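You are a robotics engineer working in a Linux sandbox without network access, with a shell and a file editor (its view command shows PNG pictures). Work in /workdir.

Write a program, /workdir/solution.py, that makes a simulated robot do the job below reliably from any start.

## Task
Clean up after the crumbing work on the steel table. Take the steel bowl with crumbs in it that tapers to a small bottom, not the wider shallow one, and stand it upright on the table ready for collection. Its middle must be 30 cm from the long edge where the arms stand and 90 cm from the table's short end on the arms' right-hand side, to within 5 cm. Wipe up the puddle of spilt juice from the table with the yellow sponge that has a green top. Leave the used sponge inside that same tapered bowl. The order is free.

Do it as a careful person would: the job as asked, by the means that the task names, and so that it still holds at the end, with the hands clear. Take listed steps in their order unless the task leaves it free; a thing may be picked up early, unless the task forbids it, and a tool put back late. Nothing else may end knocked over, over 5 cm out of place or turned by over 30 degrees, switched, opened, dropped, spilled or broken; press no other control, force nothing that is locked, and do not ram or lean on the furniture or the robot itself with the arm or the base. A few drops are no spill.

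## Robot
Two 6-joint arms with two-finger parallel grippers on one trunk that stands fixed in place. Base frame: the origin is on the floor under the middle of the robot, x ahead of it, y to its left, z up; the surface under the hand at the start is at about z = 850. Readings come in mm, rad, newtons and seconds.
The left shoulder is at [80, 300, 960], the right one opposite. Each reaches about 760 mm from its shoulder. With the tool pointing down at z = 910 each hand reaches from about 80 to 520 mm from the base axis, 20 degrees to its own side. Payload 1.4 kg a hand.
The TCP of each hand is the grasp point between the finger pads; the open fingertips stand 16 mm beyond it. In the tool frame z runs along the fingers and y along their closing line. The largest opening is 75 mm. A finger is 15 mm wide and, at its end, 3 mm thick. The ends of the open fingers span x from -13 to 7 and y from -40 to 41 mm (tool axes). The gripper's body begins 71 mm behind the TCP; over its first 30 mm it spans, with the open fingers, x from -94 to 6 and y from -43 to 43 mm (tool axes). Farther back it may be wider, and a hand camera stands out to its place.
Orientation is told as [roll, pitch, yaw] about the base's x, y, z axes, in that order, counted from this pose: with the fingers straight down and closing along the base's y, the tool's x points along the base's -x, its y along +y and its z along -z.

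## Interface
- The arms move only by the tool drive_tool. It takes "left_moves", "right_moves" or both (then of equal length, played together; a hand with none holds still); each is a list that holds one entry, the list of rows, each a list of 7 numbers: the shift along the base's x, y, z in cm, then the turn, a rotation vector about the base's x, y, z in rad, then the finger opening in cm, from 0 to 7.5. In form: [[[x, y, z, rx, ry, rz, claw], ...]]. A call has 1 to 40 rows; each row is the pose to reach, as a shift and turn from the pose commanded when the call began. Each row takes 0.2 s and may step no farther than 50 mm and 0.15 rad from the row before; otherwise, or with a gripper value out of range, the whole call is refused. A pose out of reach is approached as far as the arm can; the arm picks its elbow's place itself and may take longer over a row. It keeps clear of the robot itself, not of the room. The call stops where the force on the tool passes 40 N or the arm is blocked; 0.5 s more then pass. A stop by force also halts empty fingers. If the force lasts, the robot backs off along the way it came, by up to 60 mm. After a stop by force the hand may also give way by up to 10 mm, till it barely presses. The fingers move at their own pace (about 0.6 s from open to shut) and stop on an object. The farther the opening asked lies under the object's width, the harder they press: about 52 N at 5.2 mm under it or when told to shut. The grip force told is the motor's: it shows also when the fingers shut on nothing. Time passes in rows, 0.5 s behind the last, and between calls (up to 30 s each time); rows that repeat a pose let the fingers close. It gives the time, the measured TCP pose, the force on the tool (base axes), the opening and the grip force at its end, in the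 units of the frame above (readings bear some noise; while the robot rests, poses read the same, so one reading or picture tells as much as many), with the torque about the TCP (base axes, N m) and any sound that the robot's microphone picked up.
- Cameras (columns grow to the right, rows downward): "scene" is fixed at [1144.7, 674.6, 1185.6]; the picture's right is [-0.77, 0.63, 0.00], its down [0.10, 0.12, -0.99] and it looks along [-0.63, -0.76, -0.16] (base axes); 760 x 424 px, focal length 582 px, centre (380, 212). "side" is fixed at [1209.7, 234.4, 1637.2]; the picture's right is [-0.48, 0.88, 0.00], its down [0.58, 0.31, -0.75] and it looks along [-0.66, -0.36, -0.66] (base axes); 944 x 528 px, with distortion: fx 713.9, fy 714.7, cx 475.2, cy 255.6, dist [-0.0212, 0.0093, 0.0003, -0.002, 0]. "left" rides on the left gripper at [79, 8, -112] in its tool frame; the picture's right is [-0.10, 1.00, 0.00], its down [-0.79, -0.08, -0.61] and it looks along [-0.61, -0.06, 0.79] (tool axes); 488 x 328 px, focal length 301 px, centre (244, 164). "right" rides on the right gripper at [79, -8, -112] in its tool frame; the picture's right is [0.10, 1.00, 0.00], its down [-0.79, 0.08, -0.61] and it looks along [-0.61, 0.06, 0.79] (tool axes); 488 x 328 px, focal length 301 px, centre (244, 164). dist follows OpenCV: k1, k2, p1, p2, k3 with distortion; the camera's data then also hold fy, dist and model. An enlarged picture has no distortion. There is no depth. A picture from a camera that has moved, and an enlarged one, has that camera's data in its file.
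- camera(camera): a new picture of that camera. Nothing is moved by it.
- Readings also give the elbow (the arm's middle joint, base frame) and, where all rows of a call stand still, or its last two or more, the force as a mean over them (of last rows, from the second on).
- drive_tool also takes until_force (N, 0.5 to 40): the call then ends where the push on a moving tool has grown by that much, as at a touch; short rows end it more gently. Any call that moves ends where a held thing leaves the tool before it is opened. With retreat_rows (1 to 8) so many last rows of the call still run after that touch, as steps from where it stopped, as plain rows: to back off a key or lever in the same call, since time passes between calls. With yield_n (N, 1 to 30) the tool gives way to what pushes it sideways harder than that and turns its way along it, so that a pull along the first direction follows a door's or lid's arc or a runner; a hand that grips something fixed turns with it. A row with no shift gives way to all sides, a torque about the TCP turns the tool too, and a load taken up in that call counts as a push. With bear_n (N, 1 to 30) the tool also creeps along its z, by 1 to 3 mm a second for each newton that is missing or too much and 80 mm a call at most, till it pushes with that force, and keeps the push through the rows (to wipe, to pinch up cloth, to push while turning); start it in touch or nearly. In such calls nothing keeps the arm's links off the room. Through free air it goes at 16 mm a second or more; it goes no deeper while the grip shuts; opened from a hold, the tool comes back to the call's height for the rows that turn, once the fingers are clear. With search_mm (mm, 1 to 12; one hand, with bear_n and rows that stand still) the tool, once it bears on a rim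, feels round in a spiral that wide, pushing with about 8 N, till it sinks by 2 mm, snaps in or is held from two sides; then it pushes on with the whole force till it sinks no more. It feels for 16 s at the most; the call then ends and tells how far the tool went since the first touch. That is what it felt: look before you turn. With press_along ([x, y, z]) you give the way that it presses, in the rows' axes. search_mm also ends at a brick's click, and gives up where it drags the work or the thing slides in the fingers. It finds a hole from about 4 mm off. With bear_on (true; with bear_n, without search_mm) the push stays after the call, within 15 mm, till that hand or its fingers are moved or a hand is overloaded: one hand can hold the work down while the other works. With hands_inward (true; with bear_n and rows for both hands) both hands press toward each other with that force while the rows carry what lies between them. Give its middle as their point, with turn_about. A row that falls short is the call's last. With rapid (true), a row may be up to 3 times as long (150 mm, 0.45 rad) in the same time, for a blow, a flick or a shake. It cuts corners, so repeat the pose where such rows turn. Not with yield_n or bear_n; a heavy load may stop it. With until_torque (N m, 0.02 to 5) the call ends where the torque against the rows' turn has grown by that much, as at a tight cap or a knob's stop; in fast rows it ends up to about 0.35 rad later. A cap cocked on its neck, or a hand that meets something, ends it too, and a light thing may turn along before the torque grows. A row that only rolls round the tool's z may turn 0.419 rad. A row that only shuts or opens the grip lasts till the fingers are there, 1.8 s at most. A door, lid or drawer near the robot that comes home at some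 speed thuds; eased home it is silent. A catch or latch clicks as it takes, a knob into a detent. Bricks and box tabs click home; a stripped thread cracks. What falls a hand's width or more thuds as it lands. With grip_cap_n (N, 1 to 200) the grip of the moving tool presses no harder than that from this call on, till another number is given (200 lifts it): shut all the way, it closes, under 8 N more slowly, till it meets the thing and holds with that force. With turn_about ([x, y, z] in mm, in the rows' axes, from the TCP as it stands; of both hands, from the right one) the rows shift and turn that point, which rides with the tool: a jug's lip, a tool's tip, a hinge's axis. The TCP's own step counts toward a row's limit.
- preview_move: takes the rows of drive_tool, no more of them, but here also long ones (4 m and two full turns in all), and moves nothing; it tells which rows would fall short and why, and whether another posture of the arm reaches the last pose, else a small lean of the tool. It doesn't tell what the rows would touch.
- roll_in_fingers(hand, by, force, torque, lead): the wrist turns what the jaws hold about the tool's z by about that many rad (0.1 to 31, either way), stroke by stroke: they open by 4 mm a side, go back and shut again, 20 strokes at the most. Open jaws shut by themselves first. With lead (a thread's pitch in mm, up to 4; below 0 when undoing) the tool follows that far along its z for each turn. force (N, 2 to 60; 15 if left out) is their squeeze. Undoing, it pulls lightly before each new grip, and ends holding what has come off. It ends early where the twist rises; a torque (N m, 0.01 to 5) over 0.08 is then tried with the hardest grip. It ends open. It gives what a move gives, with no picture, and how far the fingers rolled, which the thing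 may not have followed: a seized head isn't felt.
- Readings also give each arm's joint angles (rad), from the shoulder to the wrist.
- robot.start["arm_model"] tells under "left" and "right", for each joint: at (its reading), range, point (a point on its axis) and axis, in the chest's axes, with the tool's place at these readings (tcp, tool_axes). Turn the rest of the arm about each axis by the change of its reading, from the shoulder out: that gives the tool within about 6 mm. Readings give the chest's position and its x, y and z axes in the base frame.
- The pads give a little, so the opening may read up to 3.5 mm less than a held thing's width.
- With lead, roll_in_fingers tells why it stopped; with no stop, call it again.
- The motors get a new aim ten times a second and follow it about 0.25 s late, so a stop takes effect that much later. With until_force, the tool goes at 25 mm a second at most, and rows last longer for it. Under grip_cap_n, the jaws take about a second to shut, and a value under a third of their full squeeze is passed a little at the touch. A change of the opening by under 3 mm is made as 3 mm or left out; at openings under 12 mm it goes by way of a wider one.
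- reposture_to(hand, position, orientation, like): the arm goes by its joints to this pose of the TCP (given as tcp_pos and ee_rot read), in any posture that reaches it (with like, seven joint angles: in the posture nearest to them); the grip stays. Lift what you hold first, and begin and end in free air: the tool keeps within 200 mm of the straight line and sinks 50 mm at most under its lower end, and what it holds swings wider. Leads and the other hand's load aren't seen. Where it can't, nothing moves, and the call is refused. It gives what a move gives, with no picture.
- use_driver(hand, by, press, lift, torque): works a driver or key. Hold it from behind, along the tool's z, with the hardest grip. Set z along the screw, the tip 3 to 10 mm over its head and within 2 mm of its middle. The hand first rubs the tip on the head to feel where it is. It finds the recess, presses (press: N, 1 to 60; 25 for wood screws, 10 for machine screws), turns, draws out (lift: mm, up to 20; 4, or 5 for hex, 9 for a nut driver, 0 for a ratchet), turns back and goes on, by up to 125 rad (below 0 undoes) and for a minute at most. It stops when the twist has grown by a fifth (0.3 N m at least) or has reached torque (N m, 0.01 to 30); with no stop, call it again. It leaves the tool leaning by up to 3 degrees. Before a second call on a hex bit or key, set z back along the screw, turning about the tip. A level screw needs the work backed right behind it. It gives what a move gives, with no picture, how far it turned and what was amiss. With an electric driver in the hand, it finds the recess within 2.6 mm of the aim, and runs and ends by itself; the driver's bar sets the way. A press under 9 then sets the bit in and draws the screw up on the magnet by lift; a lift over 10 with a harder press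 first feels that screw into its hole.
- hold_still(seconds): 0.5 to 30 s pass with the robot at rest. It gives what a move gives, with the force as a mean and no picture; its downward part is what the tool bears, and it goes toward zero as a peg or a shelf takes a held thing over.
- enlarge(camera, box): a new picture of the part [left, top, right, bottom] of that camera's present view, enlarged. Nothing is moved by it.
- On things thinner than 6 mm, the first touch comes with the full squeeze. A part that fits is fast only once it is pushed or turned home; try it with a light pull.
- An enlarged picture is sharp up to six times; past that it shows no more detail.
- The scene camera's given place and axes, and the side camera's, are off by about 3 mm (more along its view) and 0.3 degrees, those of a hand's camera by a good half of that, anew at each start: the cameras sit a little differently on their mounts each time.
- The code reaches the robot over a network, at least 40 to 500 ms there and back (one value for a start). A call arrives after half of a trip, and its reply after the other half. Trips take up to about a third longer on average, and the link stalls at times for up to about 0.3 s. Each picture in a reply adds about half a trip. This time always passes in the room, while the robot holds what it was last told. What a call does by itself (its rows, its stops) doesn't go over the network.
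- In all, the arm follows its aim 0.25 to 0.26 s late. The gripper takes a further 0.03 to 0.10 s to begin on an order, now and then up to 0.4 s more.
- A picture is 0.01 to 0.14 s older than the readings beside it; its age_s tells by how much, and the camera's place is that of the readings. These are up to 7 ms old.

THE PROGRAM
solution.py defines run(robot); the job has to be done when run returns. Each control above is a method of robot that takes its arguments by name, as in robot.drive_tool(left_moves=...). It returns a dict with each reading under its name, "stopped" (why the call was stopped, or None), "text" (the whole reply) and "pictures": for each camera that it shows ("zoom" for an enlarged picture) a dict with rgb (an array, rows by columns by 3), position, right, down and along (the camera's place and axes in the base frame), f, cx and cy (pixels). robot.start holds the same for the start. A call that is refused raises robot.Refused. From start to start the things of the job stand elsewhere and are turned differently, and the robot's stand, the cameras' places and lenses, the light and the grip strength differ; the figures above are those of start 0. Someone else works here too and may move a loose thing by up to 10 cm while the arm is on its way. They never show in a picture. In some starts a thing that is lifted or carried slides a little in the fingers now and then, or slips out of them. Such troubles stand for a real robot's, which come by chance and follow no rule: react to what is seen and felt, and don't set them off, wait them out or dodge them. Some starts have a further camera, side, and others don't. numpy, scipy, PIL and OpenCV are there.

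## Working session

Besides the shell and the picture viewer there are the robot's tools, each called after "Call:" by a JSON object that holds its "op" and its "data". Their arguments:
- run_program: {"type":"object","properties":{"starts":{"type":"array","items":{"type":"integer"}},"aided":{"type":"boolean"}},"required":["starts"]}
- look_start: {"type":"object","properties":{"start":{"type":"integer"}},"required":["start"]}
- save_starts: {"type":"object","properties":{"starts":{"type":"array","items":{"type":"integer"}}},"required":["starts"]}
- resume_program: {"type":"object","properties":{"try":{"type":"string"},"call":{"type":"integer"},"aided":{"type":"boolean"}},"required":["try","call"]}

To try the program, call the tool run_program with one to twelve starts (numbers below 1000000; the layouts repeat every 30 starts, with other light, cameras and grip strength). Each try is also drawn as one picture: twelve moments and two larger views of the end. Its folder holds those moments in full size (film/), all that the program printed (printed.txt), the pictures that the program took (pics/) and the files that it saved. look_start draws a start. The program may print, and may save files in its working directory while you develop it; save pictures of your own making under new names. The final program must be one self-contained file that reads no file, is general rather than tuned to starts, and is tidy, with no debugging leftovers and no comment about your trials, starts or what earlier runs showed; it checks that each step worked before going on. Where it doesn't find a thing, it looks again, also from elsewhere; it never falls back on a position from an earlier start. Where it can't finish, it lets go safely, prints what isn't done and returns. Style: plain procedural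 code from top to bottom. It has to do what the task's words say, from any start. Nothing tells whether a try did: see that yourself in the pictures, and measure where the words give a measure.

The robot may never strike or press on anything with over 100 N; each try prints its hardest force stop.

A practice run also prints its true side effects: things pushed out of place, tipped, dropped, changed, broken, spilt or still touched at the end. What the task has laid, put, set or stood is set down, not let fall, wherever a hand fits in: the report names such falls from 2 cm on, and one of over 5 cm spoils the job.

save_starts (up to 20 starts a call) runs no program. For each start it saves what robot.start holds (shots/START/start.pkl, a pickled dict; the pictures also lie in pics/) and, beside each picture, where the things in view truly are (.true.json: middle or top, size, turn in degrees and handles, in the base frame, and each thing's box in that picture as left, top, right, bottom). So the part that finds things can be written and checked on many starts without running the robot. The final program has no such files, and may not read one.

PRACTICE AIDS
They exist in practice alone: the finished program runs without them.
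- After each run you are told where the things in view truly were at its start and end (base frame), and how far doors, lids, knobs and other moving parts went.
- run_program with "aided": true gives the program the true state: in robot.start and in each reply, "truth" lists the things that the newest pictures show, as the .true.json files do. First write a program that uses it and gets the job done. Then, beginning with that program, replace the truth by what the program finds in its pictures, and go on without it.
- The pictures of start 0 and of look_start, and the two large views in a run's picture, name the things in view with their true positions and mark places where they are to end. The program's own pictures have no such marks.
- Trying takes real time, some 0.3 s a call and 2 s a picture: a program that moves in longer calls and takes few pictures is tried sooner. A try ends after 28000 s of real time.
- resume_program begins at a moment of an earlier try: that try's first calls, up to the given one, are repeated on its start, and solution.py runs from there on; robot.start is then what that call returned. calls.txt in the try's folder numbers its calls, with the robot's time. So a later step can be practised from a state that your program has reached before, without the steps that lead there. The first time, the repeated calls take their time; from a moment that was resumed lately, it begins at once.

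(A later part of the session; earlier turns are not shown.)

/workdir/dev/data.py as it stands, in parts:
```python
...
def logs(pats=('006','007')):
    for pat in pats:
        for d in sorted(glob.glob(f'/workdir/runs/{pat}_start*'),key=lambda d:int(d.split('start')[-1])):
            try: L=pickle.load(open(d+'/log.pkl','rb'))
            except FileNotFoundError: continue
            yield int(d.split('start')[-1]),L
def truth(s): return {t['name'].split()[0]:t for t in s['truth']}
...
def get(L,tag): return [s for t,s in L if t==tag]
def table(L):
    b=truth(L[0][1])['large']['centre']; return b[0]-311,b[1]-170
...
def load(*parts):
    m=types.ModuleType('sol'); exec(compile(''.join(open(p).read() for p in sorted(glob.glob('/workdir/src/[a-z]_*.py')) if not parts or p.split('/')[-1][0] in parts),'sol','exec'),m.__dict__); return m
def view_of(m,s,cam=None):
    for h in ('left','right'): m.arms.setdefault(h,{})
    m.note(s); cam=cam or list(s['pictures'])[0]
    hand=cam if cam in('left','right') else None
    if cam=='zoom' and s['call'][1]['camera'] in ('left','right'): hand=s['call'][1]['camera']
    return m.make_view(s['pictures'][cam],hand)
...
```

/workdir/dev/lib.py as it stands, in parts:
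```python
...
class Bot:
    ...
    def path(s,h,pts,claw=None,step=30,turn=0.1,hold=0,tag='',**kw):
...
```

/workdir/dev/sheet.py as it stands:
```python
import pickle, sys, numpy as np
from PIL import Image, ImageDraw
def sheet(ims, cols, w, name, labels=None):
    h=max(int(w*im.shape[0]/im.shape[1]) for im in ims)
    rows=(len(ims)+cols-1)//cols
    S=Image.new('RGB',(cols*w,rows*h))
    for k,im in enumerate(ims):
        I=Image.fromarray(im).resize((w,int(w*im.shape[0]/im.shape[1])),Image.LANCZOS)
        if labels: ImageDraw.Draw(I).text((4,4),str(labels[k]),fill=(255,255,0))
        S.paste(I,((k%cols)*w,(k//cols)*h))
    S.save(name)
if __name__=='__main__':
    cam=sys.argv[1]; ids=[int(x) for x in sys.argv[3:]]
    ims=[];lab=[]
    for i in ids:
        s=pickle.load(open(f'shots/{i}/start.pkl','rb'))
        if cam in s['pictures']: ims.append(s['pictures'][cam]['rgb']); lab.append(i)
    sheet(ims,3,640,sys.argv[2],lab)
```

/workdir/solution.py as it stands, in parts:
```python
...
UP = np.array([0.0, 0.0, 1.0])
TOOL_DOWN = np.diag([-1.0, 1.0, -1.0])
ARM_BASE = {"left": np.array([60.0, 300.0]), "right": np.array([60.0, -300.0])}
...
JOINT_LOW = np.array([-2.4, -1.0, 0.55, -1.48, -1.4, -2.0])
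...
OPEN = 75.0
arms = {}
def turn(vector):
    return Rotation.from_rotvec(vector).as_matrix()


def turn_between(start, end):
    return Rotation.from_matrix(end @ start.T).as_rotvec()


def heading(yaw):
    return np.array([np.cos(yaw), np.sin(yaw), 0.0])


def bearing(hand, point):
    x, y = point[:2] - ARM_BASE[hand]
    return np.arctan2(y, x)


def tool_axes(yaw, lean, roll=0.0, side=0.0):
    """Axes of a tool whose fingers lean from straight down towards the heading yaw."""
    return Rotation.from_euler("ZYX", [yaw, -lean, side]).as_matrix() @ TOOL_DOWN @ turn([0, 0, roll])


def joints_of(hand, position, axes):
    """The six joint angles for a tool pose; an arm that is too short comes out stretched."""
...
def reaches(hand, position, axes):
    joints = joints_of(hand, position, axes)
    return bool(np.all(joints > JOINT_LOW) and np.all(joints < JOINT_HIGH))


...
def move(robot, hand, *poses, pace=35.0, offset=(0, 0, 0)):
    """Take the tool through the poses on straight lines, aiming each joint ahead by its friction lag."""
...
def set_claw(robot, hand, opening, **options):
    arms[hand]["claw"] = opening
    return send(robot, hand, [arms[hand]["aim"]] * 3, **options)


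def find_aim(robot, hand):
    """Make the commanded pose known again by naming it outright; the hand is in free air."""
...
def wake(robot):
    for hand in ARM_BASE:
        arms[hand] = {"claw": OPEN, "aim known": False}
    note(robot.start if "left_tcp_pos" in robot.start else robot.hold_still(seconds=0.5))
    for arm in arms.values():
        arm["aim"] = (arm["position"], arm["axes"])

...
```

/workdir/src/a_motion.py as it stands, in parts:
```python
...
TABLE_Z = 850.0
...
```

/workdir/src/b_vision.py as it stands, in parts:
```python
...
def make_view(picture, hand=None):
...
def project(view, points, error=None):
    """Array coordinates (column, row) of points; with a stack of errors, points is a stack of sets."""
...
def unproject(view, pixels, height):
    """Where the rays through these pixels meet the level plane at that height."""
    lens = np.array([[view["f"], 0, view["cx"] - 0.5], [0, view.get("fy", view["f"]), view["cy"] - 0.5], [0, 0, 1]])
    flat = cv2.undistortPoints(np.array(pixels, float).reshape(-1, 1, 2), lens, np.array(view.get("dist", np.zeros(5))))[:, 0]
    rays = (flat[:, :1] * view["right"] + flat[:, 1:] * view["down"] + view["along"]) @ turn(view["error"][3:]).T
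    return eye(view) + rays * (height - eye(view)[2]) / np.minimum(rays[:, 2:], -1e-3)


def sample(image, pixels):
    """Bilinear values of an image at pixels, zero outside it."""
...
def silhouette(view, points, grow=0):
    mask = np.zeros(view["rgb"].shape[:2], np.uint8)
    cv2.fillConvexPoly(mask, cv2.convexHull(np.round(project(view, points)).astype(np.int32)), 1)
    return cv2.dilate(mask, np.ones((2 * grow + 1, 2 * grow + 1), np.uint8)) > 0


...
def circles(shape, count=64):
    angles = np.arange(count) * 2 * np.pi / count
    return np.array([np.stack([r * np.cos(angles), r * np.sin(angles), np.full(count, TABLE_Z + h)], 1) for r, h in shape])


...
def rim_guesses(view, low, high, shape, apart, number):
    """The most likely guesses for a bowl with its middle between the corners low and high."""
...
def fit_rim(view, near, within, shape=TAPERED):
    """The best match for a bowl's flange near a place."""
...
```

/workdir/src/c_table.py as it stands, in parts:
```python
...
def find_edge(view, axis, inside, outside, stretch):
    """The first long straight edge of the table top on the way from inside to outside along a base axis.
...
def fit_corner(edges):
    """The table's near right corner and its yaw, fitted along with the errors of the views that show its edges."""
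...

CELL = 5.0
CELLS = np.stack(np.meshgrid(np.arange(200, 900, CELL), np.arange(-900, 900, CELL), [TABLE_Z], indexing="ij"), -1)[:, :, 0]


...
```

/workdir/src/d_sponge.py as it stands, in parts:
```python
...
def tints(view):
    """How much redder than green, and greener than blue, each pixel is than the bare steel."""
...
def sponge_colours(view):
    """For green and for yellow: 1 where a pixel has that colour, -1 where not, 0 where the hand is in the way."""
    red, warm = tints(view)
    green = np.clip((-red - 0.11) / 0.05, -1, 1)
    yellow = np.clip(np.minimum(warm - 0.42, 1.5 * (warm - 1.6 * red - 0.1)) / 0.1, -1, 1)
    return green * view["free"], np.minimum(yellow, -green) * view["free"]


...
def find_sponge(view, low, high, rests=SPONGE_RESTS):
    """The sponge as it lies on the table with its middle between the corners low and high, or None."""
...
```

View /workdir/view/a.png

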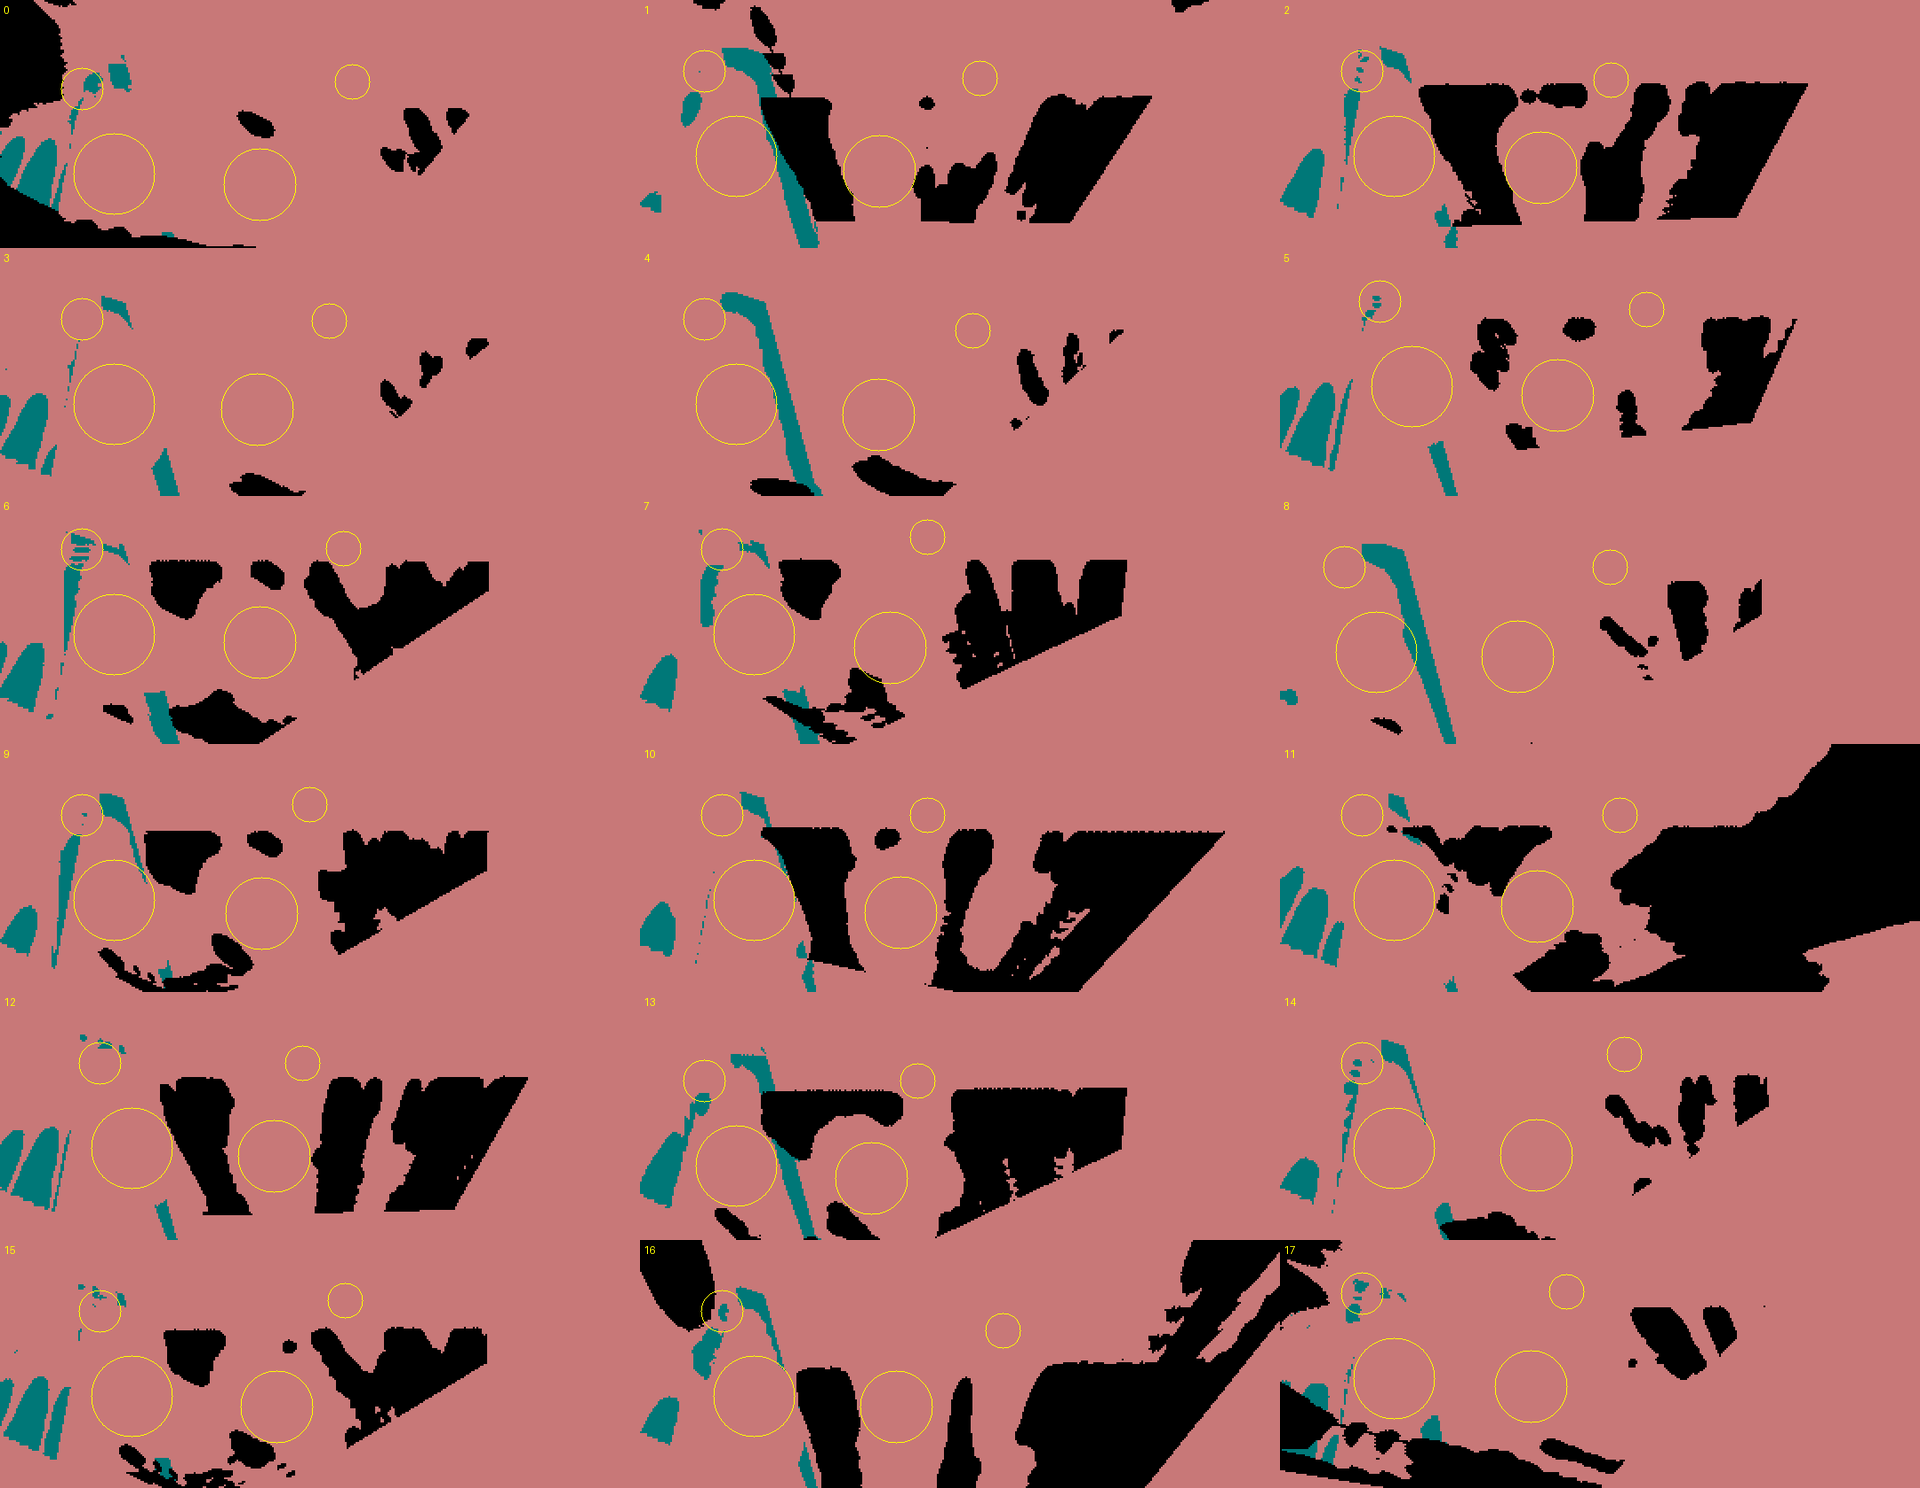

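```bash
cd /workdir && python - <<'E'
s=open('src/c_table.py').read()
open('src/c_table.py','w').write(s[:s.index('\n\nCELL = 5.0')])
E
cat >> src/d_sponge.py <<'E'


def bowl_body(middle, shape=TAPERED):
    radius, height = shape[0]
    return circles([(radius + 10, height + 5), (radius - 25, -5)], 24).reshape(-1, 3) + middle * [1, 1, 0]


def find_juice(view, low, high, bowls):
    """The points of the table between the corners low and high that show juice, on a grid of JUICE_GRID mm."""
    red, warm = tints(view)
    bare = view["free"].copy()
    for body in bowls:
        if np.all((body - eye(view)) @ view["along"] > 0):
            bare &= ~silhouette(view, body, 3)
    green, yellow = sponge_colours(view)
    bare &= cv2.dilate(((green > 0.9) | (yellow > 0.9)).astype(np.uint8), np.ones((7, 7), np.uint8)) == 0
    wet = bare & (red > 0.09) & (warm > 0.4 * red) & (warm < 1.8 * red) & (view["rgb"].max(2) > 50)
    wet = cv2.morphologyEx(wet.astype(np.uint8), cv2.MORPH_OPEN, np.ones((2, 2), np.uint8))
    grid = np.stack(np.meshgrid(*(np.arange(a, b, JUICE_GRID) for a, b in zip(low, high)), [TABLE_Z]), -1)[:, :, 0]
    pixels = project(view, grid)
    return grid, sample(wet, pixels) > 0.5, sample(bare, pixels) > 0.5
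E
sed -i 's/^SPONGE_RESTS = .*/&\nJUICE_GRID = 2.0/' src/d_sponge.py
cat > dev/t_juice.py <<'E'
import sys; sys.path.insert(0,'dev')
from data import *
m=load('a','b','c','d'); ims=[];lab=[]
for st,L in logs():
    E,R=table(L)
    for tag,cam in (('scene',None),('start','side'),('bview',None)):
        s=get(L,tag)[0]; v=view_of(m,s,cam); T=truth(s)
        g,w,b=m.find_juice(v,(E+30,-650),(800,550),[m.bowl_body(np.array(T['tapered']['centre'])),m.bowl_body(np.array(T['large']['centre']),m.SHALLOW)])
        lb,n=m.ndimage.label(w); sz=np.bincount(lb.ravel())[1:]*4
        if n:
            P=g[lb==np.argmax(sz)+1]; px=m.project(v,P); t=[np.median(m.sample(x,px)) for x in m.tints(v)]
            print(st,tag,sorted(sz)[::-1][:4],P.mean(0)[:2]-(E,R),np.ptp(P,0)[:2] if 0 else '',np.round(t,2).tolist(),end=' | ')
        else: print(st,tag,'none',end=' | ')
    print()
E
python dev/t_juice.py | sed 's/np.int64//g'
```

```text
0 scene [(5868)] [201.8 654.3]  [0.18000000715255737, 0.17000000178813934] | 0 start [(3576)] [190.6 655.5]  [0.12999999523162842, 0.17000000178813934] | 0 bview [(5152)] [174.4 643.5]  [0.20000000298023224, 0.2199999988079071] | 
1 scene [(112), (44)] [199.8 694.5]  [0.09000000357627869, 0.10999999940395355] | 1 start [(5232)] [193.5 654.9]  [0.1599999964237213, 0.17000000178813934] | 1 bview [(6792)] [215.  667.1]  [0.18000000715255737, 0.20000000298023224] | 
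2 scene [(384)] [194.6 693. ]  [0.12999999523162842, 0.14000000059604645] | 2 start [(3440)] [193.6 652.5]  [0.14000000059604645, 0.14000000059604645] | 2 bview [(6104)] [196.9 654.8]  [0.1899999976158142, 0.20999999344348907] | 
3 scene [(5588)] [199.1 648.7]  [0.20000000298023224, 0.1899999976158142] | 3 start [(5868)] [200.8 654. ]  [0.18000000715255737, 0.18000000715255737] | 3 bview [(6020)] [198.9 648.7]  [0.1899999976158142, 0.20999999344348907] | 
4 scene [(6140)] [194.  643.5]  [0.23000000417232513, 0.2199999988079071] | 4 start [(6356)] [194.6 657.2]  [0.2800000011920929, 0.3100000023841858] | 4 bview [(6136), (8)] [220.1 662. ]  [0.17000000178813934, 0.1899999976158142] | 
5 scene [(756)] [207.5 690.9]  [0.14000000059604645, 0.15000000596046448] | 5 start [(6172)] [197.8 649.5]  [0.2199999988079071, 0.23000000417232513] | 5 bview [(5624)] [194.5 641.3]  [0.1899999976158142, 0.20000000298023224] | 
6 scene [(5220)] [195.9 665.6]  [0.20999999344348907, 0.20999999344348907] | 6 start [(1812)] [175.7 660.8]  [0.17000000178813934, 0.1899999976158142] | 6 bview [(6136)] [200.6 655.2]  [0.20000000298023224, 0.20000000298023224] | 
7 scene [(6124)] [180.7 649.7]  [0.20999999344348907, 0.20999999344348907] | 7 start [(6492)] [197.4 655.4]  [0.28999999165534973, 0.3199999928474426] | 7 bview [(6592)] [211.5 663. ]  [0.1899999976158142, 0.20999999344348907] | 
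8 scene [(5652)] [188.  654.3]  [0.20000000298023224, 0.1899999976158142] | 8 start [(2396)] [188.9 672.5]  [0.14000000059604645, 0.17000000178813934] | 8 bview [(7032)] [222.1 659.6]  [0.1899999976158142, 0.1899999976158142] | 
9 scene [(4412)] [200.  664.8]  [0.20999999344348907, 0.20000000298023224] | 9 start [(808)] [167.4 667.8]  [0.18000000715255737, 0.1899999976158142] | 9 bview [(6584)] [205.9 661.6]  [0.1899999976158142, 0.20999999344348907] | 
10 scene none | 10 start none | 10 bview [(6140)] [200.4 652.7]  [0.20000000298023224, 0.20999999344348907] | 
11 scene none | 11 start [(5824)] [197.6 654.5]  [0.25, 0.27000001072883606] | 11 bview [(4936)] [170.3 634.3]  [0.20000000298023224, 0.20999999344348907] | 
12 scene [(404)] [192.4 692.2]  [0.12999999523162842, 0.14000000059604645] | 12 start [(6588)] [200.  651.3]  [0.2800000011920929, 0.3199999928474426] | 12 bview [(5564)] [187.7 639.2]  [0.20000000298023224, 0.2199999988079071] | 
13 scene [(5912)] [195.3 655.8]  [0.2199999988079071, 0.2199999988079071] | 13 start [(4448)] [196.5 652.5]  [0.15000000596046448, 0.18000000715255737] | 13 bview [(5528)] [191.7 648.2]  [0.1899999976158142, 0.20000000298023224] | 
14 scene [(5644)] [193.5 657.5]  [0.2199999988079071, 0.2199999988079071] | 14 start none | 14 bview [(6308)] [205.8 658. ]  [0.20000000298023224, 0.20999999344348907] | 
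15 scene [(4692)] [200.5 658.7]  [0.20000000298023224, 0.20999999344348907] | 15 start [(5332)] [199.8 647.8]  [0.15000000596046448, 0.17000000178813934] | 15 bview [(5948)] [202.4 645.6]  [0.20000000298023224, 0.2199999988079071] | 
16 scene none | 16 start [(5672)] [202.1 652.2]  [0.20000000298023224, 0.20999999344348907] | 16 bview [(6552)] [217.5 656.7]  [0.23999999463558197, 0.23999999463558197] | 
17 scene [(6204)] [189.8 638.8]  [0.20000000298023224, 0.18000000715255737] | 17 start [(6500)] [198.6 652.6]  [0.2800000011920929, 0.3199999928474426] | 17 bview [(5716)] [198.3 645.1]  [0.1899999976158142, 0.20999999344348907] | 
```

```bash
cd /workdir && cat > src/e_look.py <<'E'


# Finding things

REACH_LOW, REACH_HIGH = np.array([200.0, -750.0]), np.array([900.0, 750.0])
TRAVEL_Z = 985.0
fixed_views = {}


def apart(one, other):
    return np.linalg.norm((one - other)[..., :2], axis=-1)


def look(robot, camera):
    picture = robot.camera(camera=camera)["pictures"][camera]
    return make_view(picture, camera if camera in arms else None)


def look_closely(robot, camera, point, radius):
    """An enlarged picture of a fixed camera round a point, or None if the point is out of its view."""
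    view = fixed_views[camera]
    size, middle = np.array(view["rgb"].shape[1::-1]), project(view, point)
    if np.any(middle < 0) or np.any(middle > size):
        return None
    half = np.minimum(size / size[0] * radius * view["f"] / np.linalg.norm(point - eye(view)), size / 2)
    middle = np.clip(middle, half, size - half)
    box = np.r_[middle - half, middle + half].round().astype(int).tolist()
    return make_view(robot.enlarge(camera=camera, box=box)["pictures"]["zoom"])


def raised(hand, position, axes, height):
    """The pose lifted to that height, and drawn in as far as the arm needs for it."""
    position = np.append(position[:2], max(position[2], height))
    for _ in range(30):
        if joints_of(hand, position, axes)[2] > JOINT_LOW[2]:
            break
        position = position - 5 * heading(bearing(hand, position))
    return position, axes


def travel(robot, hand, position, axes, height=TRAVEL_Z):
    """Go to a pose by way of the free air over the things on the table."""
    arm = arms[hand]
    way = []
    if arm["position"][2] < height - 15:
        way.append(raised(hand, arm["position"], arm["axes"], height))
    if not arm["aim known"]:
        if way:
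            move(robot, hand, way.pop())
        find_aim(robot, hand)
    if position[2] < height - 15:
        way.append(raised(hand, position, axes, height))
    return move(robot, hand, *way, (position, axes), pace=45)


def park(robot, hand):
    position = np.array([280.0, 1.4 * ARM_BASE[hand][1], 995.0])
    if apart(arms[hand]["position"], position) > 20:
        travel(robot, hand, position, TOOL_DOWN)


def use(robot, hand):
    """Get the other hand out of this one's way."""
    park(robot, "left" if hand == "right" else "right")


def look_over(robot, hand, point):
    """A hand's view of a point, taken from above and with the point just off the fingertips."""
    use(robot, hand)
    yaw = bearing(hand, point)
    for lean in np.radians(np.arange(20, 52, 2)):
        axes = tool_axes(yaw, lean)
        lens = axes @ [79, 0, -112]
        position = point - lens - (1000 + lens[2] - point[2]) * np.tan(lean + 0.45) * heading(yaw)
        position[2] = 1000
        if reaches(hand, position, axes):
            travel(robot, hand, position, axes)
            break
    return look(robot, hand)


def nearer_hand(point):
    return min(ARM_BASE, key=lambda hand: np.linalg.norm(point[:2] - ARM_BASE[hand]))


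def search_views(robot, likely=()):
    """Ever more views of the table: from the fixed cameras, then from the hands, beginning at the likely points."""
    for camera in fixed_views:
        fixed_views[camera] = look(robot, camera)
        yield camera, fixed_views[camera]
    sweep = [np.array([x, y, TABLE_Z]) for y in (-150, -400, 150, 400) for x in (420, 620)]
    for point in [*likely, *sweep]:
        hand = nearer_hand(point)
        yield hand, look_over(robot, hand, point)


def measure_table(robot):
    """The near right corner of the table and its yaw, or None."""
    edges = [find_edge(look(robot, camera), 0, 480, 170, (-600, 550)) for camera in fixed_views]
    for hand, base in ARM_BASE.items():
        edges.append(find_edge(look(robot, hand), 0, 480, 170, 1.4 * base[1] + np.array([-200, 200])))
    edges = [edge for edge in edges if edge]
    if not edges:
        return None
    near = np.median([unproject(view, pixels, TABLE_Z)[:, 0].mean() for view, _, pixels in edges])
    edges = [edge for edge in edges if abs(unproject(edge[0], edge[2], TABLE_Z)[:, 0].mean() - near) < 45]
    for y, yaw in ((-745, 0.0), (-620, 0.0), (-745, -0.5)):
        position, axes = raised("right", np.array([near - 100, y, 970]), tool_axes(yaw, 0.49), 970)
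        travel(robot, "right", position, axes)
        view = look(robot, "right")
        end = find_edge(view, 1, y + 190, y - 300, (near + 10, near + 420))
        if end:
            right = unproject(view, end[2], TABLE_Z)[0, 1]
            front = find_edge(view, 0, near + 70, near - 70, (right + 20, right + 280))
            return fit_corner(edges + [end] + ([front] if front else []))
    return None


def tapered_bowl(view, near, within):
    """The fit of the tapered bowl near a place, unless there is none or the shallow bowl fits better."""
    if view is None:
        return None
    bowl = fit_rim(view, near, within)
    if bowl["match"] > (0.36 if view["hand"] else 0.27):
        if view["hand"] or bowl["match"] > fit_rim(view, bowl["middle"], 110, SHALLOW)["match"]:
            return bowl
    return None


def watch_bowl(robot, near):
    """The middle of the tapered bowl as a fixed camera sees it near a place, or None."""
    for camera in fixed_views:
        bowl = tapered_bowl(look_closely(robot, camera, near + 40 * UP, 240), near, 125)
        if bowl:
            return bowl["middle"]
    return None


def locate_bowl(robot, near=None):
    middle = None if near is None else watch_bowl(robot, near)
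    if middle is not None:
        return middle
    for camera, view in search_views(robot, [] if near is None else [near]):
        if camera in arms:
            ahead = unproject(view, [view["cx"], view["cy"] - 40], TABLE_Z + RIM_HEIGHT)[0]
            bowl = tapered_bowl(view, ahead, 150)
            if bowl and bowl["match"] > fit_rim(view, bowl["middle"], 60, SHALLOW)["match"]:
                return bowl["middle"]
            continue
        spots = [fit_rim(view, guess, 50) for guess in rim_guesses(view, REACH_LOW, REACH_HIGH, TAPERED, 130, 4)]
        for spot in sorted(spots, key=lambda spot: -spot["match"])[:3]:
            bowl = tapered_bowl(look_closely(robot, camera, spot["middle"] + 40 * UP, 170), spot["middle"], 50)
            if bowl:
                return bowl["middle"]
    return None


def locate_shallow_bowl(tapered):
    """The middle of the shallow bowl in the fixed cameras' last pictures, or None."""
    fits = []
    for view in fixed_views.values():
        view = dict(view, edges={}, free=~silhouette(view, bowl_body(tapered), 3))
        fits += [fit_rim(view, guess, 50, SHALLOW) for guess in rim_guesses(view, REACH_LOW, REACH_HIGH, SHALLOW, 100, 4)]
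    best = max(fits, key=lambda fit: fit["match"])
    return best["middle"] if best["match"] > 0.24 else None


def locate_sponge(robot, table, likely=()):
    low = (table["corner"][0] - 30, REACH_LOW[1])
    for camera, view in search_views(robot, likely):
        sponge = find_sponge(view, low, REACH_HIGH)
        if sponge and camera in fixed_views:
            view = look_closely(robot, camera, sponge["middle"] + 15 * UP, 170)
            sponge = view and find_sponge(view, sponge["middle"][:2] - 80, sponge["middle"][:2] + 80)
        if sponge:
            return sponge
    return None


def largest_puddle(view, table, bowls):
    grid, wet, _ = find_juice(view, (table["corner"][0] + 25, -600), (800, 600), bowls)
    labels, count = ndimage.label(ndimage.binary_dilation(wet, iterations=3))
    if count:
        points = grid[wet & (labels == np.argmax(np.bincount(labels[wet])))]
        if len(points) * JUICE_GRID**2 > 250:
            return points
    return None


def locate_puddle(robot, table, bowls, likely):
    """The points of the puddle as a hand camera sees it from close by, or None."""
    for _, view in search_views(robot, likely):
        glimpse = largest_puddle(view, table, bowls)
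        if glimpse is not None:
            middle = glimpse.mean(0)
            points = largest_puddle(look_over(robot, nearer_hand(middle), middle), table, bowls)
            if points is not None:
                return points
    return None
E
cat > src/f_work.py <<'E'


# Carrying the bowl

BOWL_LEAN, BOWL_CLAW, BOWL_LIFT, BOWL_STANDOFF = np.radians(48), 50.0, 20.0, 85.0


def as_read(position, axes, error):
    """The pose to command so that a hand with that error truly takes the given one."""
    return position - error[:3], turn(-error[3:]) @ axes


def bowl_grip(hand, middle, error=np.zeros(6)):
    """The pose with one finger inside the bowl's near wall and one outside it."""
    yaw = bearing(hand, middle)
    axes = tool_axes(yaw, BOWL_LEAN, np.pi / 2 if hand == "right" else -np.pi / 2)
    return as_read(middle - 87 * heading(yaw) + 51 * UP + 10 * axes[:, 0], axes, error)


def backed_off(position, axes, distance):
    return position - distance * axes[:, 2], axes


def holds_bowl_at(hand, middle):
    position, axes = bowl_grip(hand, middle)
    return reaches(hand, position + 30 * UP + 20 * heading(bearing(hand, middle)), axes) and reaches(hand, position, axes)


def face_bowl(robot, hand, middle):
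    """Bring the open hand up to the bowl. Gives the hand camera's fit of it, with the fixed camera's beside it, or None."""
    use(robot, hand)
    arms[hand]["claw"] = BOWL_CLAW
    for _ in range(4):
        if not holds_bowl_at(hand, middle - 20 * heading(bearing(hand, middle))):
            return None
        travel(robot, hand, *backed_off(*bowl_grip(hand, middle), BOWL_STANDOFF), height=965)
        watched = watch_bowl(robot, middle)
        if watched is not None and apart(watched, middle) > 20:
            middle = watched
            continue
        bowl = fit_rim(look(robot, hand), middle if watched is None else watched, 35)
        if bowl["match"] > 0.3:
            return dict(bowl, watched=watched)
        middle = locate_bowl(robot, middle)
        if middle is None:
            return None
    return None


def best_middle(bowl):
    return bowl["middle"] if bowl["watched"] is None else (bowl["middle"] + bowl["watched"]) / 2


def carry_bowl(robot, hand, bowl, target):
    """Take the bowl that the hand faces by its wall, carry it just over the table and set it down at the target."""
    arm = arms[hand]
    position, axes = bowl_grip(hand, bowl["middle"], bowl["error"])
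    if move(robot, hand, backed_off(position, axes, 50), (position, axes), pace=12):
        set_claw(robot, hand, 0.0)
    if arm["claw"] == 0 and 2 < arm["width"] < 22:
        shift = target - best_middle(bowl)
        swing = turn([0, 0, bearing(hand, bowl["middle"] + shift) - bearing(hand, bowl["middle"])])
        steps = np.linspace(0, 1, int(np.linalg.norm(shift) / 120) + 2)[1:]
        way = []
        for share in steps:
            middle = bowl["middle"] + share * shift
            swing = turn([0, 0, bearing(hand, middle) - bearing(hand, bowl["middle"])])
            way.append((middle + swing @ (position - bowl["middle"]), swing @ axes))
        held = move(robot, hand, (position + BOWL_LIFT * UP, axes), pace=8, offset=8 * UP)
        sag = np.clip(8 + position[2] + BOWL_LIFT - arm["position"][2], 0, 22) * UP
        held = held and move(robot, hand, *[(p + BOWL_LIFT * UP, a) for p, a in way], pace=25, offset=sag)
        held and move(robot, hand, way[-1], pace=6)
    set_claw(robot, hand, BOWL_CLAW)
    move(robot, hand, backed_off(arm["position"], arm["axes"], BOWL_STANDOFF), pace=15)


def bring_bowl(robot, middle, target, within):
    """Get the bowl to the target, from hand to hand if need be. Gives the last sight of it, or None if it is lost."""
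    bowl = None
    for _ in range(7):
        stops = {}
        for hand in arms:
            way = [middle + share * (target - middle) for share in np.linspace(0, 1, 41)]
            if holds_bowl_at(hand, middle - 20 * heading(bearing(hand, middle))):
                stops[hand] = min([middle] + [stop for stop in way if holds_bowl_at(hand, stop)], key=lambda stop: apart(stop, target))
        if not stops:
            break
        hand = min(stops, key=lambda hand: (round(apart(stops[hand], target) / 20), apart(middle, np.append(ARM_BASE[hand], 0))))
        bowl = face_bowl(robot, hand, middle)
        if bowl:
            carry_bowl(robot, hand, bowl, stops[hand])
            middle = locate_bowl(robot, stops[hand] if arms[hand]["aim known"] else arms[hand]["position"] * [1, 1, 0] + TABLE_Z * UP)
            bowl = middle is not None and face_bowl(robot, hand, middle)
        middle = best_middle(bowl) if bowl else locate_bowl(robot, middle)
        if middle is None:
            return None
        if bowl and apart(middle, target) < within:
            break
    return bowl or None


# Handling the sponge

WIPE_LEAN = np.radians(35)
GRIP_BEHIND, GRIP_BELOW_TOP = 8.0, 7.0


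def sponge_grip(middle, yaw, lean, height, error=np.zeros(6)):
    return as_read(middle + (height - GRIP_BELOW_TOP) * UP - GRIP_BEHIND * heading(yaw), tool_axes(yaw, lean), error)


def holds_sponge_at(hand, middle, yaw, lean, height, margin=15):
    position, axes = sponge_grip(middle, yaw, lean, height)
    out = margin * heading(bearing(hand, middle))
    return all(reaches(hand, position + shift, axes) for shift in (out, -out, out + 40 * UP, 75 * UP - 40 * heading(yaw)))


def sponge_yaws(hand, sponge):
    """The two headings along the sponge, the one nearer to the arm's own first."""
    return sorted((sponge["yaw"], sponge["yaw"] + np.pi), key=lambda yaw: -np.cos(yaw - bearing(hand, sponge["middle"])))


def take_sponge(robot, hand, sponge, yaw, lean):
    """Steer the fingers round the sponge by the hand camera, grip and lift it. Gives the last fit of it, or None."""
    use(robot, hand)
    arm = arms[hand]
    arm["claw"] = OPEN
    position, axes = sponge_grip(sponge["middle"], yaw, lean, sponge["height"])
    travel(robot, hand, position + 75 * UP - 40 * heading(yaw), axes)
    rise = 75
    for _ in range(8):
        near = sponge["middle"][:2]
        sponge = find_sponge(look(robot, hand), near - 130, near + 130)
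        if not sponge:
            return None
        yaw += (sponge["yaw"] - yaw + np.pi / 2) % np.pi - np.pi / 2
        if not holds_sponge_at(hand, sponge["middle"], yaw, lean, sponge["height"], -5):
            return None
        position, axes = sponge_grip(sponge["middle"], yaw, lean, sponge["height"], sponge["error"])
        miss = turn([0, 0, -yaw]) @ (position - arm["position"])
        if rise == 32 and abs(miss[1]) < 2 and abs(miss[0]) < 8:
            break
        rise = 32 if np.linalg.norm(miss[:2]) < 12 and rise < 75 else 45
        move(robot, hand, (position + rise * UP, axes), pace=12)
    else:
        return None
    if move(robot, hand, (position, axes), pace=6):
        set_claw(robot, hand, 0.0, grip_cap_n=12)
        if 0.45 * sponge["width"] < arm["width"] < sponge["width"] + 4:
            sponge.update(yaw=yaw, lean=lean, grip=(arm["position"], arm["axes"]))
            if move(robot, hand, (arm["position"] + 25 * UP, arm["axes"]), pace=10):
                return sponge
    let_go(robot, hand)
    return None


def let_go(robot, hand):
    set_claw(robot, hand, OPEN, grip_cap_n=200)
    move(robot, hand, raised(hand, arms[hand]["position"], arms[hand]["axes"], TABLE_Z + 100), pace=15)


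def sponge_pose(sponge, middle, yaw):
    """The pose that puts the held sponge on the table with that middle and heading."""
    swing = turn([0, 0, yaw - sponge["yaw"]])
    position, axes = sponge["grip"]
    return middle + swing @ (position - sponge["middle"]), swing @ axes


def wipe(robot, hand, sponge, points):
    """Rub the held sponge over the points in overlapping lanes. False if that was cut short."""
    yaw = bearing(hand, points.mean(0))
    frame = turn([0, 0, yaw])
    low, high = (points @ frame).min(0), (points @ frame).max(0)
    inset = np.minimum([15, sponge["width"] / 2 - 20, 0], (high - low) / 2)
    low, high = low + inset, high - inset
    lanes = np.linspace(low[1], high[1], int((high[1] - low[1]) / (0.45 * sponge["width"])) + 2)
    ends = [low[0] - 10, high[0] + 10]
    stops = [frame @ [along, lane, TABLE_Z] for k, lane in enumerate(lanes) for along in ends[::-1 if k % 2 else 1]]
    poses = [sponge_pose(sponge, stop, yaw) for stop in stops]
    first, axes = poses[0]
    if not move(robot, hand, (first + 25 * UP, axes), pace=30):
        return False
    if not move(robot, hand, (first, axes), pace=8):
        return False
    if not move(robot, hand, *poses[1:], pace=14, offset=-10 * UP):
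        return False
    return move(robot, hand, (arms[hand]["position"] + 25 * UP, axes), pace=10)


def choose_spot(hand, table, middle, keep_off):
    """A place for the bowl near where it stands, off the given things and where the hand can put the sponge in it."""
    spots = [np.array([x, y, TABLE_Z]) for x in np.arange(table["corner"][0] + 120, 750, 10) for y in np.arange(-550, 551, 10)]

    def merit(spot):
        room = min(apart(points, spot).min() - distance for points, distance in keep_off)
        return min(room, 40) - 0.1 * apart(spot, middle)

    for spot in sorted(spots, key=merit, reverse=True):
        if holds_bowl_at(hand, spot) and holds_sponge_at(hand, spot, bearing(hand, spot), WIPE_LEAN, 70, 25):
            return spot
E
cat > dev/spy.py <<'E'


# ---- development wrapper ----
import pickle as _pk, time as _tm, sys as _sy
LOG=[]; TRUTH={}
np.set_printoptions(precision=1,suppress=True,linewidth=200)
def where():
    f=_sy._getframe(2); n=[]
    while f:
        if f.f_code.co_name not in ('g','w','run','job','<module>','look','look_closely','<listcomp>','send','_run') and f.f_globals is globals(): n.append(f.f_code.co_name)
        f=f.f_back
    return '<'.join(n[:3])
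class Spy:
    def __init__(s,r,hide=False):
        s._r=r; s.Refused=r.Refused; s.start=dict(r.start); s.last=dict(r.start); s.n=0
        if hide and 'pictures' in r.start: s.start['pictures']={k:v for k,v in r.start['pictures'].items() if k!='side'}
        if r.start.get('pictures'): LOG.append(('start',dict(r.start)))
        s._t(r.start)
    def _t(s,r):
        for t in r.get('truth') or []: TRUTH[t['name'].split()[0]]=t
    def __getattr__(s,n):
        f=getattr(s._r,n)
        def g(**k):
            r=f(**k); s.last.update(r); s._t(r); s.n+=1
            if r.get('pictures'): LOG.append((where(),dict(s.last,truth=list(TRUTH.values()),call=(n,k),n=s.n)))
            extra=[l for l in r['text'].split('\n') if not l.startswith(('left_','right_','chest','time','taken')) and 'joints allow' not in l and 'f, cx' not in l]
            if r['stopped'] or extra: print('   !',s.n,n,where(),r['stopped'],str(extra)[:200])
            return r
        return g
def savelog():
    for t,s in LOG:
        for p in s['pictures'].values():
            for k in [k for k in p if k not in ('rgb','position','right','down','along','f','cx','cy','fy','dist','age_s')]: del p[k]
    _pk.dump(LOG,open('log.pkl','wb'))
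def T(n): return np.array(TRUTH[n]['centre']) if n in TRUTH else np.zeros(3)
def brief(x):
    if isinstance(x,dict): return '{'+' '.join(f'{k}={brief(np.r_[v[2],np.degrees(v[3:5])] if k=="error" else np.degrees(v) if k in("yaw","lean") else v)}' for k,v in x.items() if k not in('grip','width','height'))+'}'
    if isinstance(x,np.ndarray): return str(x[:2] if x.shape==(3,) and x[2]==850 else x) if x.ndim<2 else f'{len(x)}pts@{x.mean(0)[:2]}'
    if isinstance(x,(float,np.floating)): return f'{x:.2f}'
    if isinstance(x,(tuple,list)): return '('+','.join(brief(v) for v in x)+')'
    return str(x)
def trace(name,extra=lambda *a:''):
    f=globals()[name]
    def w(*a,**k):
        r=f(*a,**k); print(f'{SPY[0].n} t{SPY[0].last.get("time",0):.0f}',name,*[x for x in a if isinstance(x,str)],brief(r),extra(*a)); return r
    globals()[name]=w
SPY=[]
def tb(*a): return f"true {T('tapered')[:2]} tilt {TRUTH.get('tapered',{}).get('tilt')}" if TRUTH else ''
def ts(*a): return f"true {T('sponge')}" if TRUTH else ''
def traces():
    trace('measure_table',lambda *a: f"true {T('large')[:2]-(311,170)}" if TRUTH else '')
    for n in ('locate_bowl','face_bowl'): trace(n,tb)
    for n in ('locate_sponge','take_sponge'): trace(n,ts)
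    trace('locate_shallow_bowl',lambda *a: f"true {T('large')[:2]}" if TRUTH else '')
    for n in ('locate_puddle','choose_spot','wipe'): trace(n)
    trace('set_claw',lambda r,h,o: f"{o} -> w{arms[h]['width']} f{arms[h]['squeeze']} at {arms[h]['position']}")
E
cat > dev/exp1.py <<'E'
def run(robot):
    robot=Spy(robot,True); SPY.append(robot); traces()
    try: job(robot)
    finally: savelog()
def job(robot):
    wake(robot)
    for camera in robot.start["pictures"]:
        if camera not in arms: fixed_views[camera]=make_view(robot.start["pictures"][camera])
    for hand in arms: park(robot,hand)
    corner,yaw=measure_table(robot); table={'corner':corner}
    park(robot,'right')
    middle=locate_bowl(robot); shallow=locate_shallow_bowl(middle); sponge=locate_sponge(robot,table)
    bowls=[bowl_body(middle)]+([] if shallow is None else [bowl_body(shallow,SHALLOW)])
    puddle=locate_puddle(robot,table,bowls,[middle-130*heading(bearing('right',middle))])
    hand=nearer_hand(puddle.mean(0))
    back=heading(bearing(hand,puddle.mean(0)))
    keep=[(np.vstack([puddle[::9]-k*back for k in (0,60,120,180)]),175),(sponge['middle'][None],210)]+([] if shallow is None else [(shallow[None],225)])
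    spot=choose_spot(hand,table,middle,keep)
    _m=move
    def mv(robot,hand,*p,**k):
        r=_m(robot,hand,*p,**k)
        if where().startswith(('carry_bowl','wipe')):
            print('     ',robot.n,where()[:10],p[-1][0],'miss',arms[hand]['position']-p[-1][0],np.degrees(turn_between(p[-1][1],arms[hand]['axes'])),arms[hand]['width'])
            if arms[hand]['claw']==0:
                look_closely(robot,'scene',arms[hand]['position']+[40,0,0],200); print('        ',TRUTH['tapered']['foot_top_z'],tb(),TRUTH['sponge']['top_z'])
        return r
    globals()['move']=mv
    bowl=bring_bowl(robot,middle,spot,25)
    sponge=locate_sponge(robot,table)
    for yaw in sponge_yaws(hand,sponge):
        if holds_sponge_at(hand,sponge['middle'],yaw,WIPE_LEAN,sponge['height']):
            held=take_sponge(robot,hand,sponge,yaw,WIPE_LEAN); break
    else: print('not reachable'); return
    if not held: return
    look(robot,hand); look_closely(robot,'scene',arms[hand]['position'],150); look_closely(robot,'scene',puddle.mean(0),150)
    for k in range(2):
        wipe(robot,hand,held,puddle)
        p,a=sponge_pose(held,puddle.mean(0)-130*back,bearing(hand,puddle.mean(0)))
        _m(robot,hand,(p+40*UP,a)); look(robot,hand); look_closely(robot,'scene',puddle.mean(0),150)
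    p,a=sponge_pose(held,bowl['middle'],bearing(hand,bowl['middle']))
    _m(robot,hand,(arms[hand]['position']*[1,1,0]+(p[2]+80)*UP,arms[hand]['axes']),(p+80*UP,a)); look(robot,hand)
    _m(robot,hand,(p+3*UP,a),pace=8); look(robot,hand); look_closely(robot,'scene',bowl['middle']+40*UP,170); print(ts(),tb())
    let_go(robot,hand); look(robot,hand); print(ts(),tb())
    goal=corner+[300,900,0]
    bring_bowl(robot,best_middle(bowl),goal,20); print('goal',goal)
    for hand in arms: park(robot,hand)
    look(robot,'scene')
E
cat src/[a-f]_*.py dev/spy.py dev/exp1.py > solution.py && python -c "import solution"
```

```text
(no output)
```

Call:
{"op": "run_program", "data": {"starts": [3], "aided": true}}

```text
start 3: the program ran to its end; ended at 141 s after 99 calls; force stops 0; side effects: none; picture: runs/008_start3/film.png
truly, at the start (base frame, mm): tapered steel bowl middle [655.0, -176.0, 880.0], turned 102.0 degrees; steel table top [930.0, 100.0, 850.0], turned -90.0 degrees; sponge middle [405.0, 25.0, 866.0]; wiping rag middle [400.0, -670.0, 855.0], its own corners [[365.0, -742.0, 852.0], [336.0, -724.0, 851.0], [331.0, -699.0, 860.0], [409.0, -747.0, 851.0]], 30% lying open; large shallow steel bowl middle [641.0, -580.0, 875.0], turned -90.0 degrees
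truly, at the end (base frame, mm): tapered steel bowl middle [622.0, 154.0, 880.0], turned 130.0 degrees; steel table top [930.0, 100.0, 850.0], turned -90.0 degrees; sponge middle [621.0, 159.0, 868.0]; wiping rag middle [400.0, -670.0, 855.0], its own corners [[365.0, -742.0, 852.0], [336.0, -724.0, 851.0], [331.0, -699.0, 860.0], [409.0, -747.0, 851.0]], 30% lying open; large shallow steel bowl middle [641.0, -580.0, 875.0], turned -90.0 degrees
e_sponge right {middle=[408.  30.] yaw=57.10 rest=0.00 error=[-1.5  1.3  1.1] match=0.98 lean=35.00} true [405.  24. 885.]
      51 wipe [ 513.8 -155.2  899.5] miss [-0.8 -0.6 -0.2] [-0.3  0.4 -0.1] 40.3
         [850.0, 911.0] true [ 621. -327.] tilt 0 908.0
      53 wipe [ 513.8 -155.2  874.5] miss [0.4 0.8 2.1] [ 0.2 -0.1  0.2] 40.3
         [850.0, 911.0] true [ 621. -327.] tilt 0 886.0
      55 wipe [480.8 -78.5 874.5] miss [11.5  3.8  0.4] [ 1.  -3.  -0.4] 40.3
         [850.0, 911.0] true [ 621. -327.] tilt 0 884.0
      57 wipe [492.3 -74.7 899.9] miss [-0.7 -0.7 -2.5] [-0.   0.4  0.1] 40.3
         [850.0, 911.0] true [ 621. -327.] tilt 0 905.0
58 t82 wipe right True 
      62 wipe [ 513.8 -155.2  899.5] miss [-1.5 -0.6 -3. ] [-0.1  0.2 -0.1] 40.3
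         [850.0, 911.0] true [ 621. -327.] tilt 0 905.0
      64 wipe [ 513.8 -155.2  874.5] miss [0.2 0.7 1.2] [-0.  -0.1 -0.1] 40.3
         [850.0, 911.0] true [ 621. -327.] tilt 0 885.0
      66 wipe [480.8 -78.5 874.5] miss [11.4  2.8  0.2] [ 1.  -2.9 -0.6] 40.3
         [850.0, 911.0] true [ 621. -327.] tilt 0 884.0
      68 wipe [492.2 -75.7 899.7] miss [-1.4 -1.2 -1.5] [0.  0.3 0.2] 40.3
         [850.0, 911.0] true [ 621. -327.] tilt 0 906.0
69 t97 wipe right True 
true [ 619. -322.  870.] true [ 621. -327.] tilt 0
78 t108 set_claw right True 75.0 -> w74.9 f0.0 at [ 612.1 -320.9  879.1]
true [ 618. -322.  868.] true [ 621. -327.] tilt 0
83 t115 face_bowl right {middle=[ 620.8 -322.9] error=[-0.7  1.6 -0.8] match=0.45 watched=[ 624.7 -330.3]} true [ 621. -327.] tilt 0
      84 carry_bowl [ 534.3 -309.4  901.7] miss [-1.  -0.2 -2.1] [-0.1  0.  -0. ] 49.9
85 t120 set_claw right True 0.0 -> w10.1 f51.8 at [ 533.7 -309.7  900. ]
      86 carry_bowl [ 534.3 -309.4  921.7] miss [-11.6  -0.1 -15.6] [ 0.2  4.3 -0.2] 10.1
         [849.0, 915.0] true [ 610. -326.] tilt 1 886.0
      88 carry_bowl [548.1 111.1 921.7] miss [-10.8 -10.6  -8.2] [-3.6  4.3 -0.5] 10.1
         [847.0, 920.0] true [612. 141.] tilt 3 889.0
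      90 carry_bowl [548.1 111.1 901.7] miss [-2.4 -1.3  1.9] [-0.1  0.5  0.2] 10.1
         [848.0, 918.0] true [622. 153.] tilt 2 888.0
92 t131 set_claw right True 50.0 -> w49.9 f0.0 at [546.3 108.7 904.2]
      93 carry_bowl [497.5  70.4 962.4] miss [ 0.1  0.3 -3. ] [-0.1  0.1  0.1] 49.9
94 t133 locate_bowl [629.8 152.9] true [622. 154.] tilt 0
97 t135 face_bowl right {middle=[624.6 159.1] error=[0.3 0.8 2.1] match=0.45 watched=[630.3 153.5]} true [622. 154.] tilt 0
goal [623.8 154.6 850. ]
```

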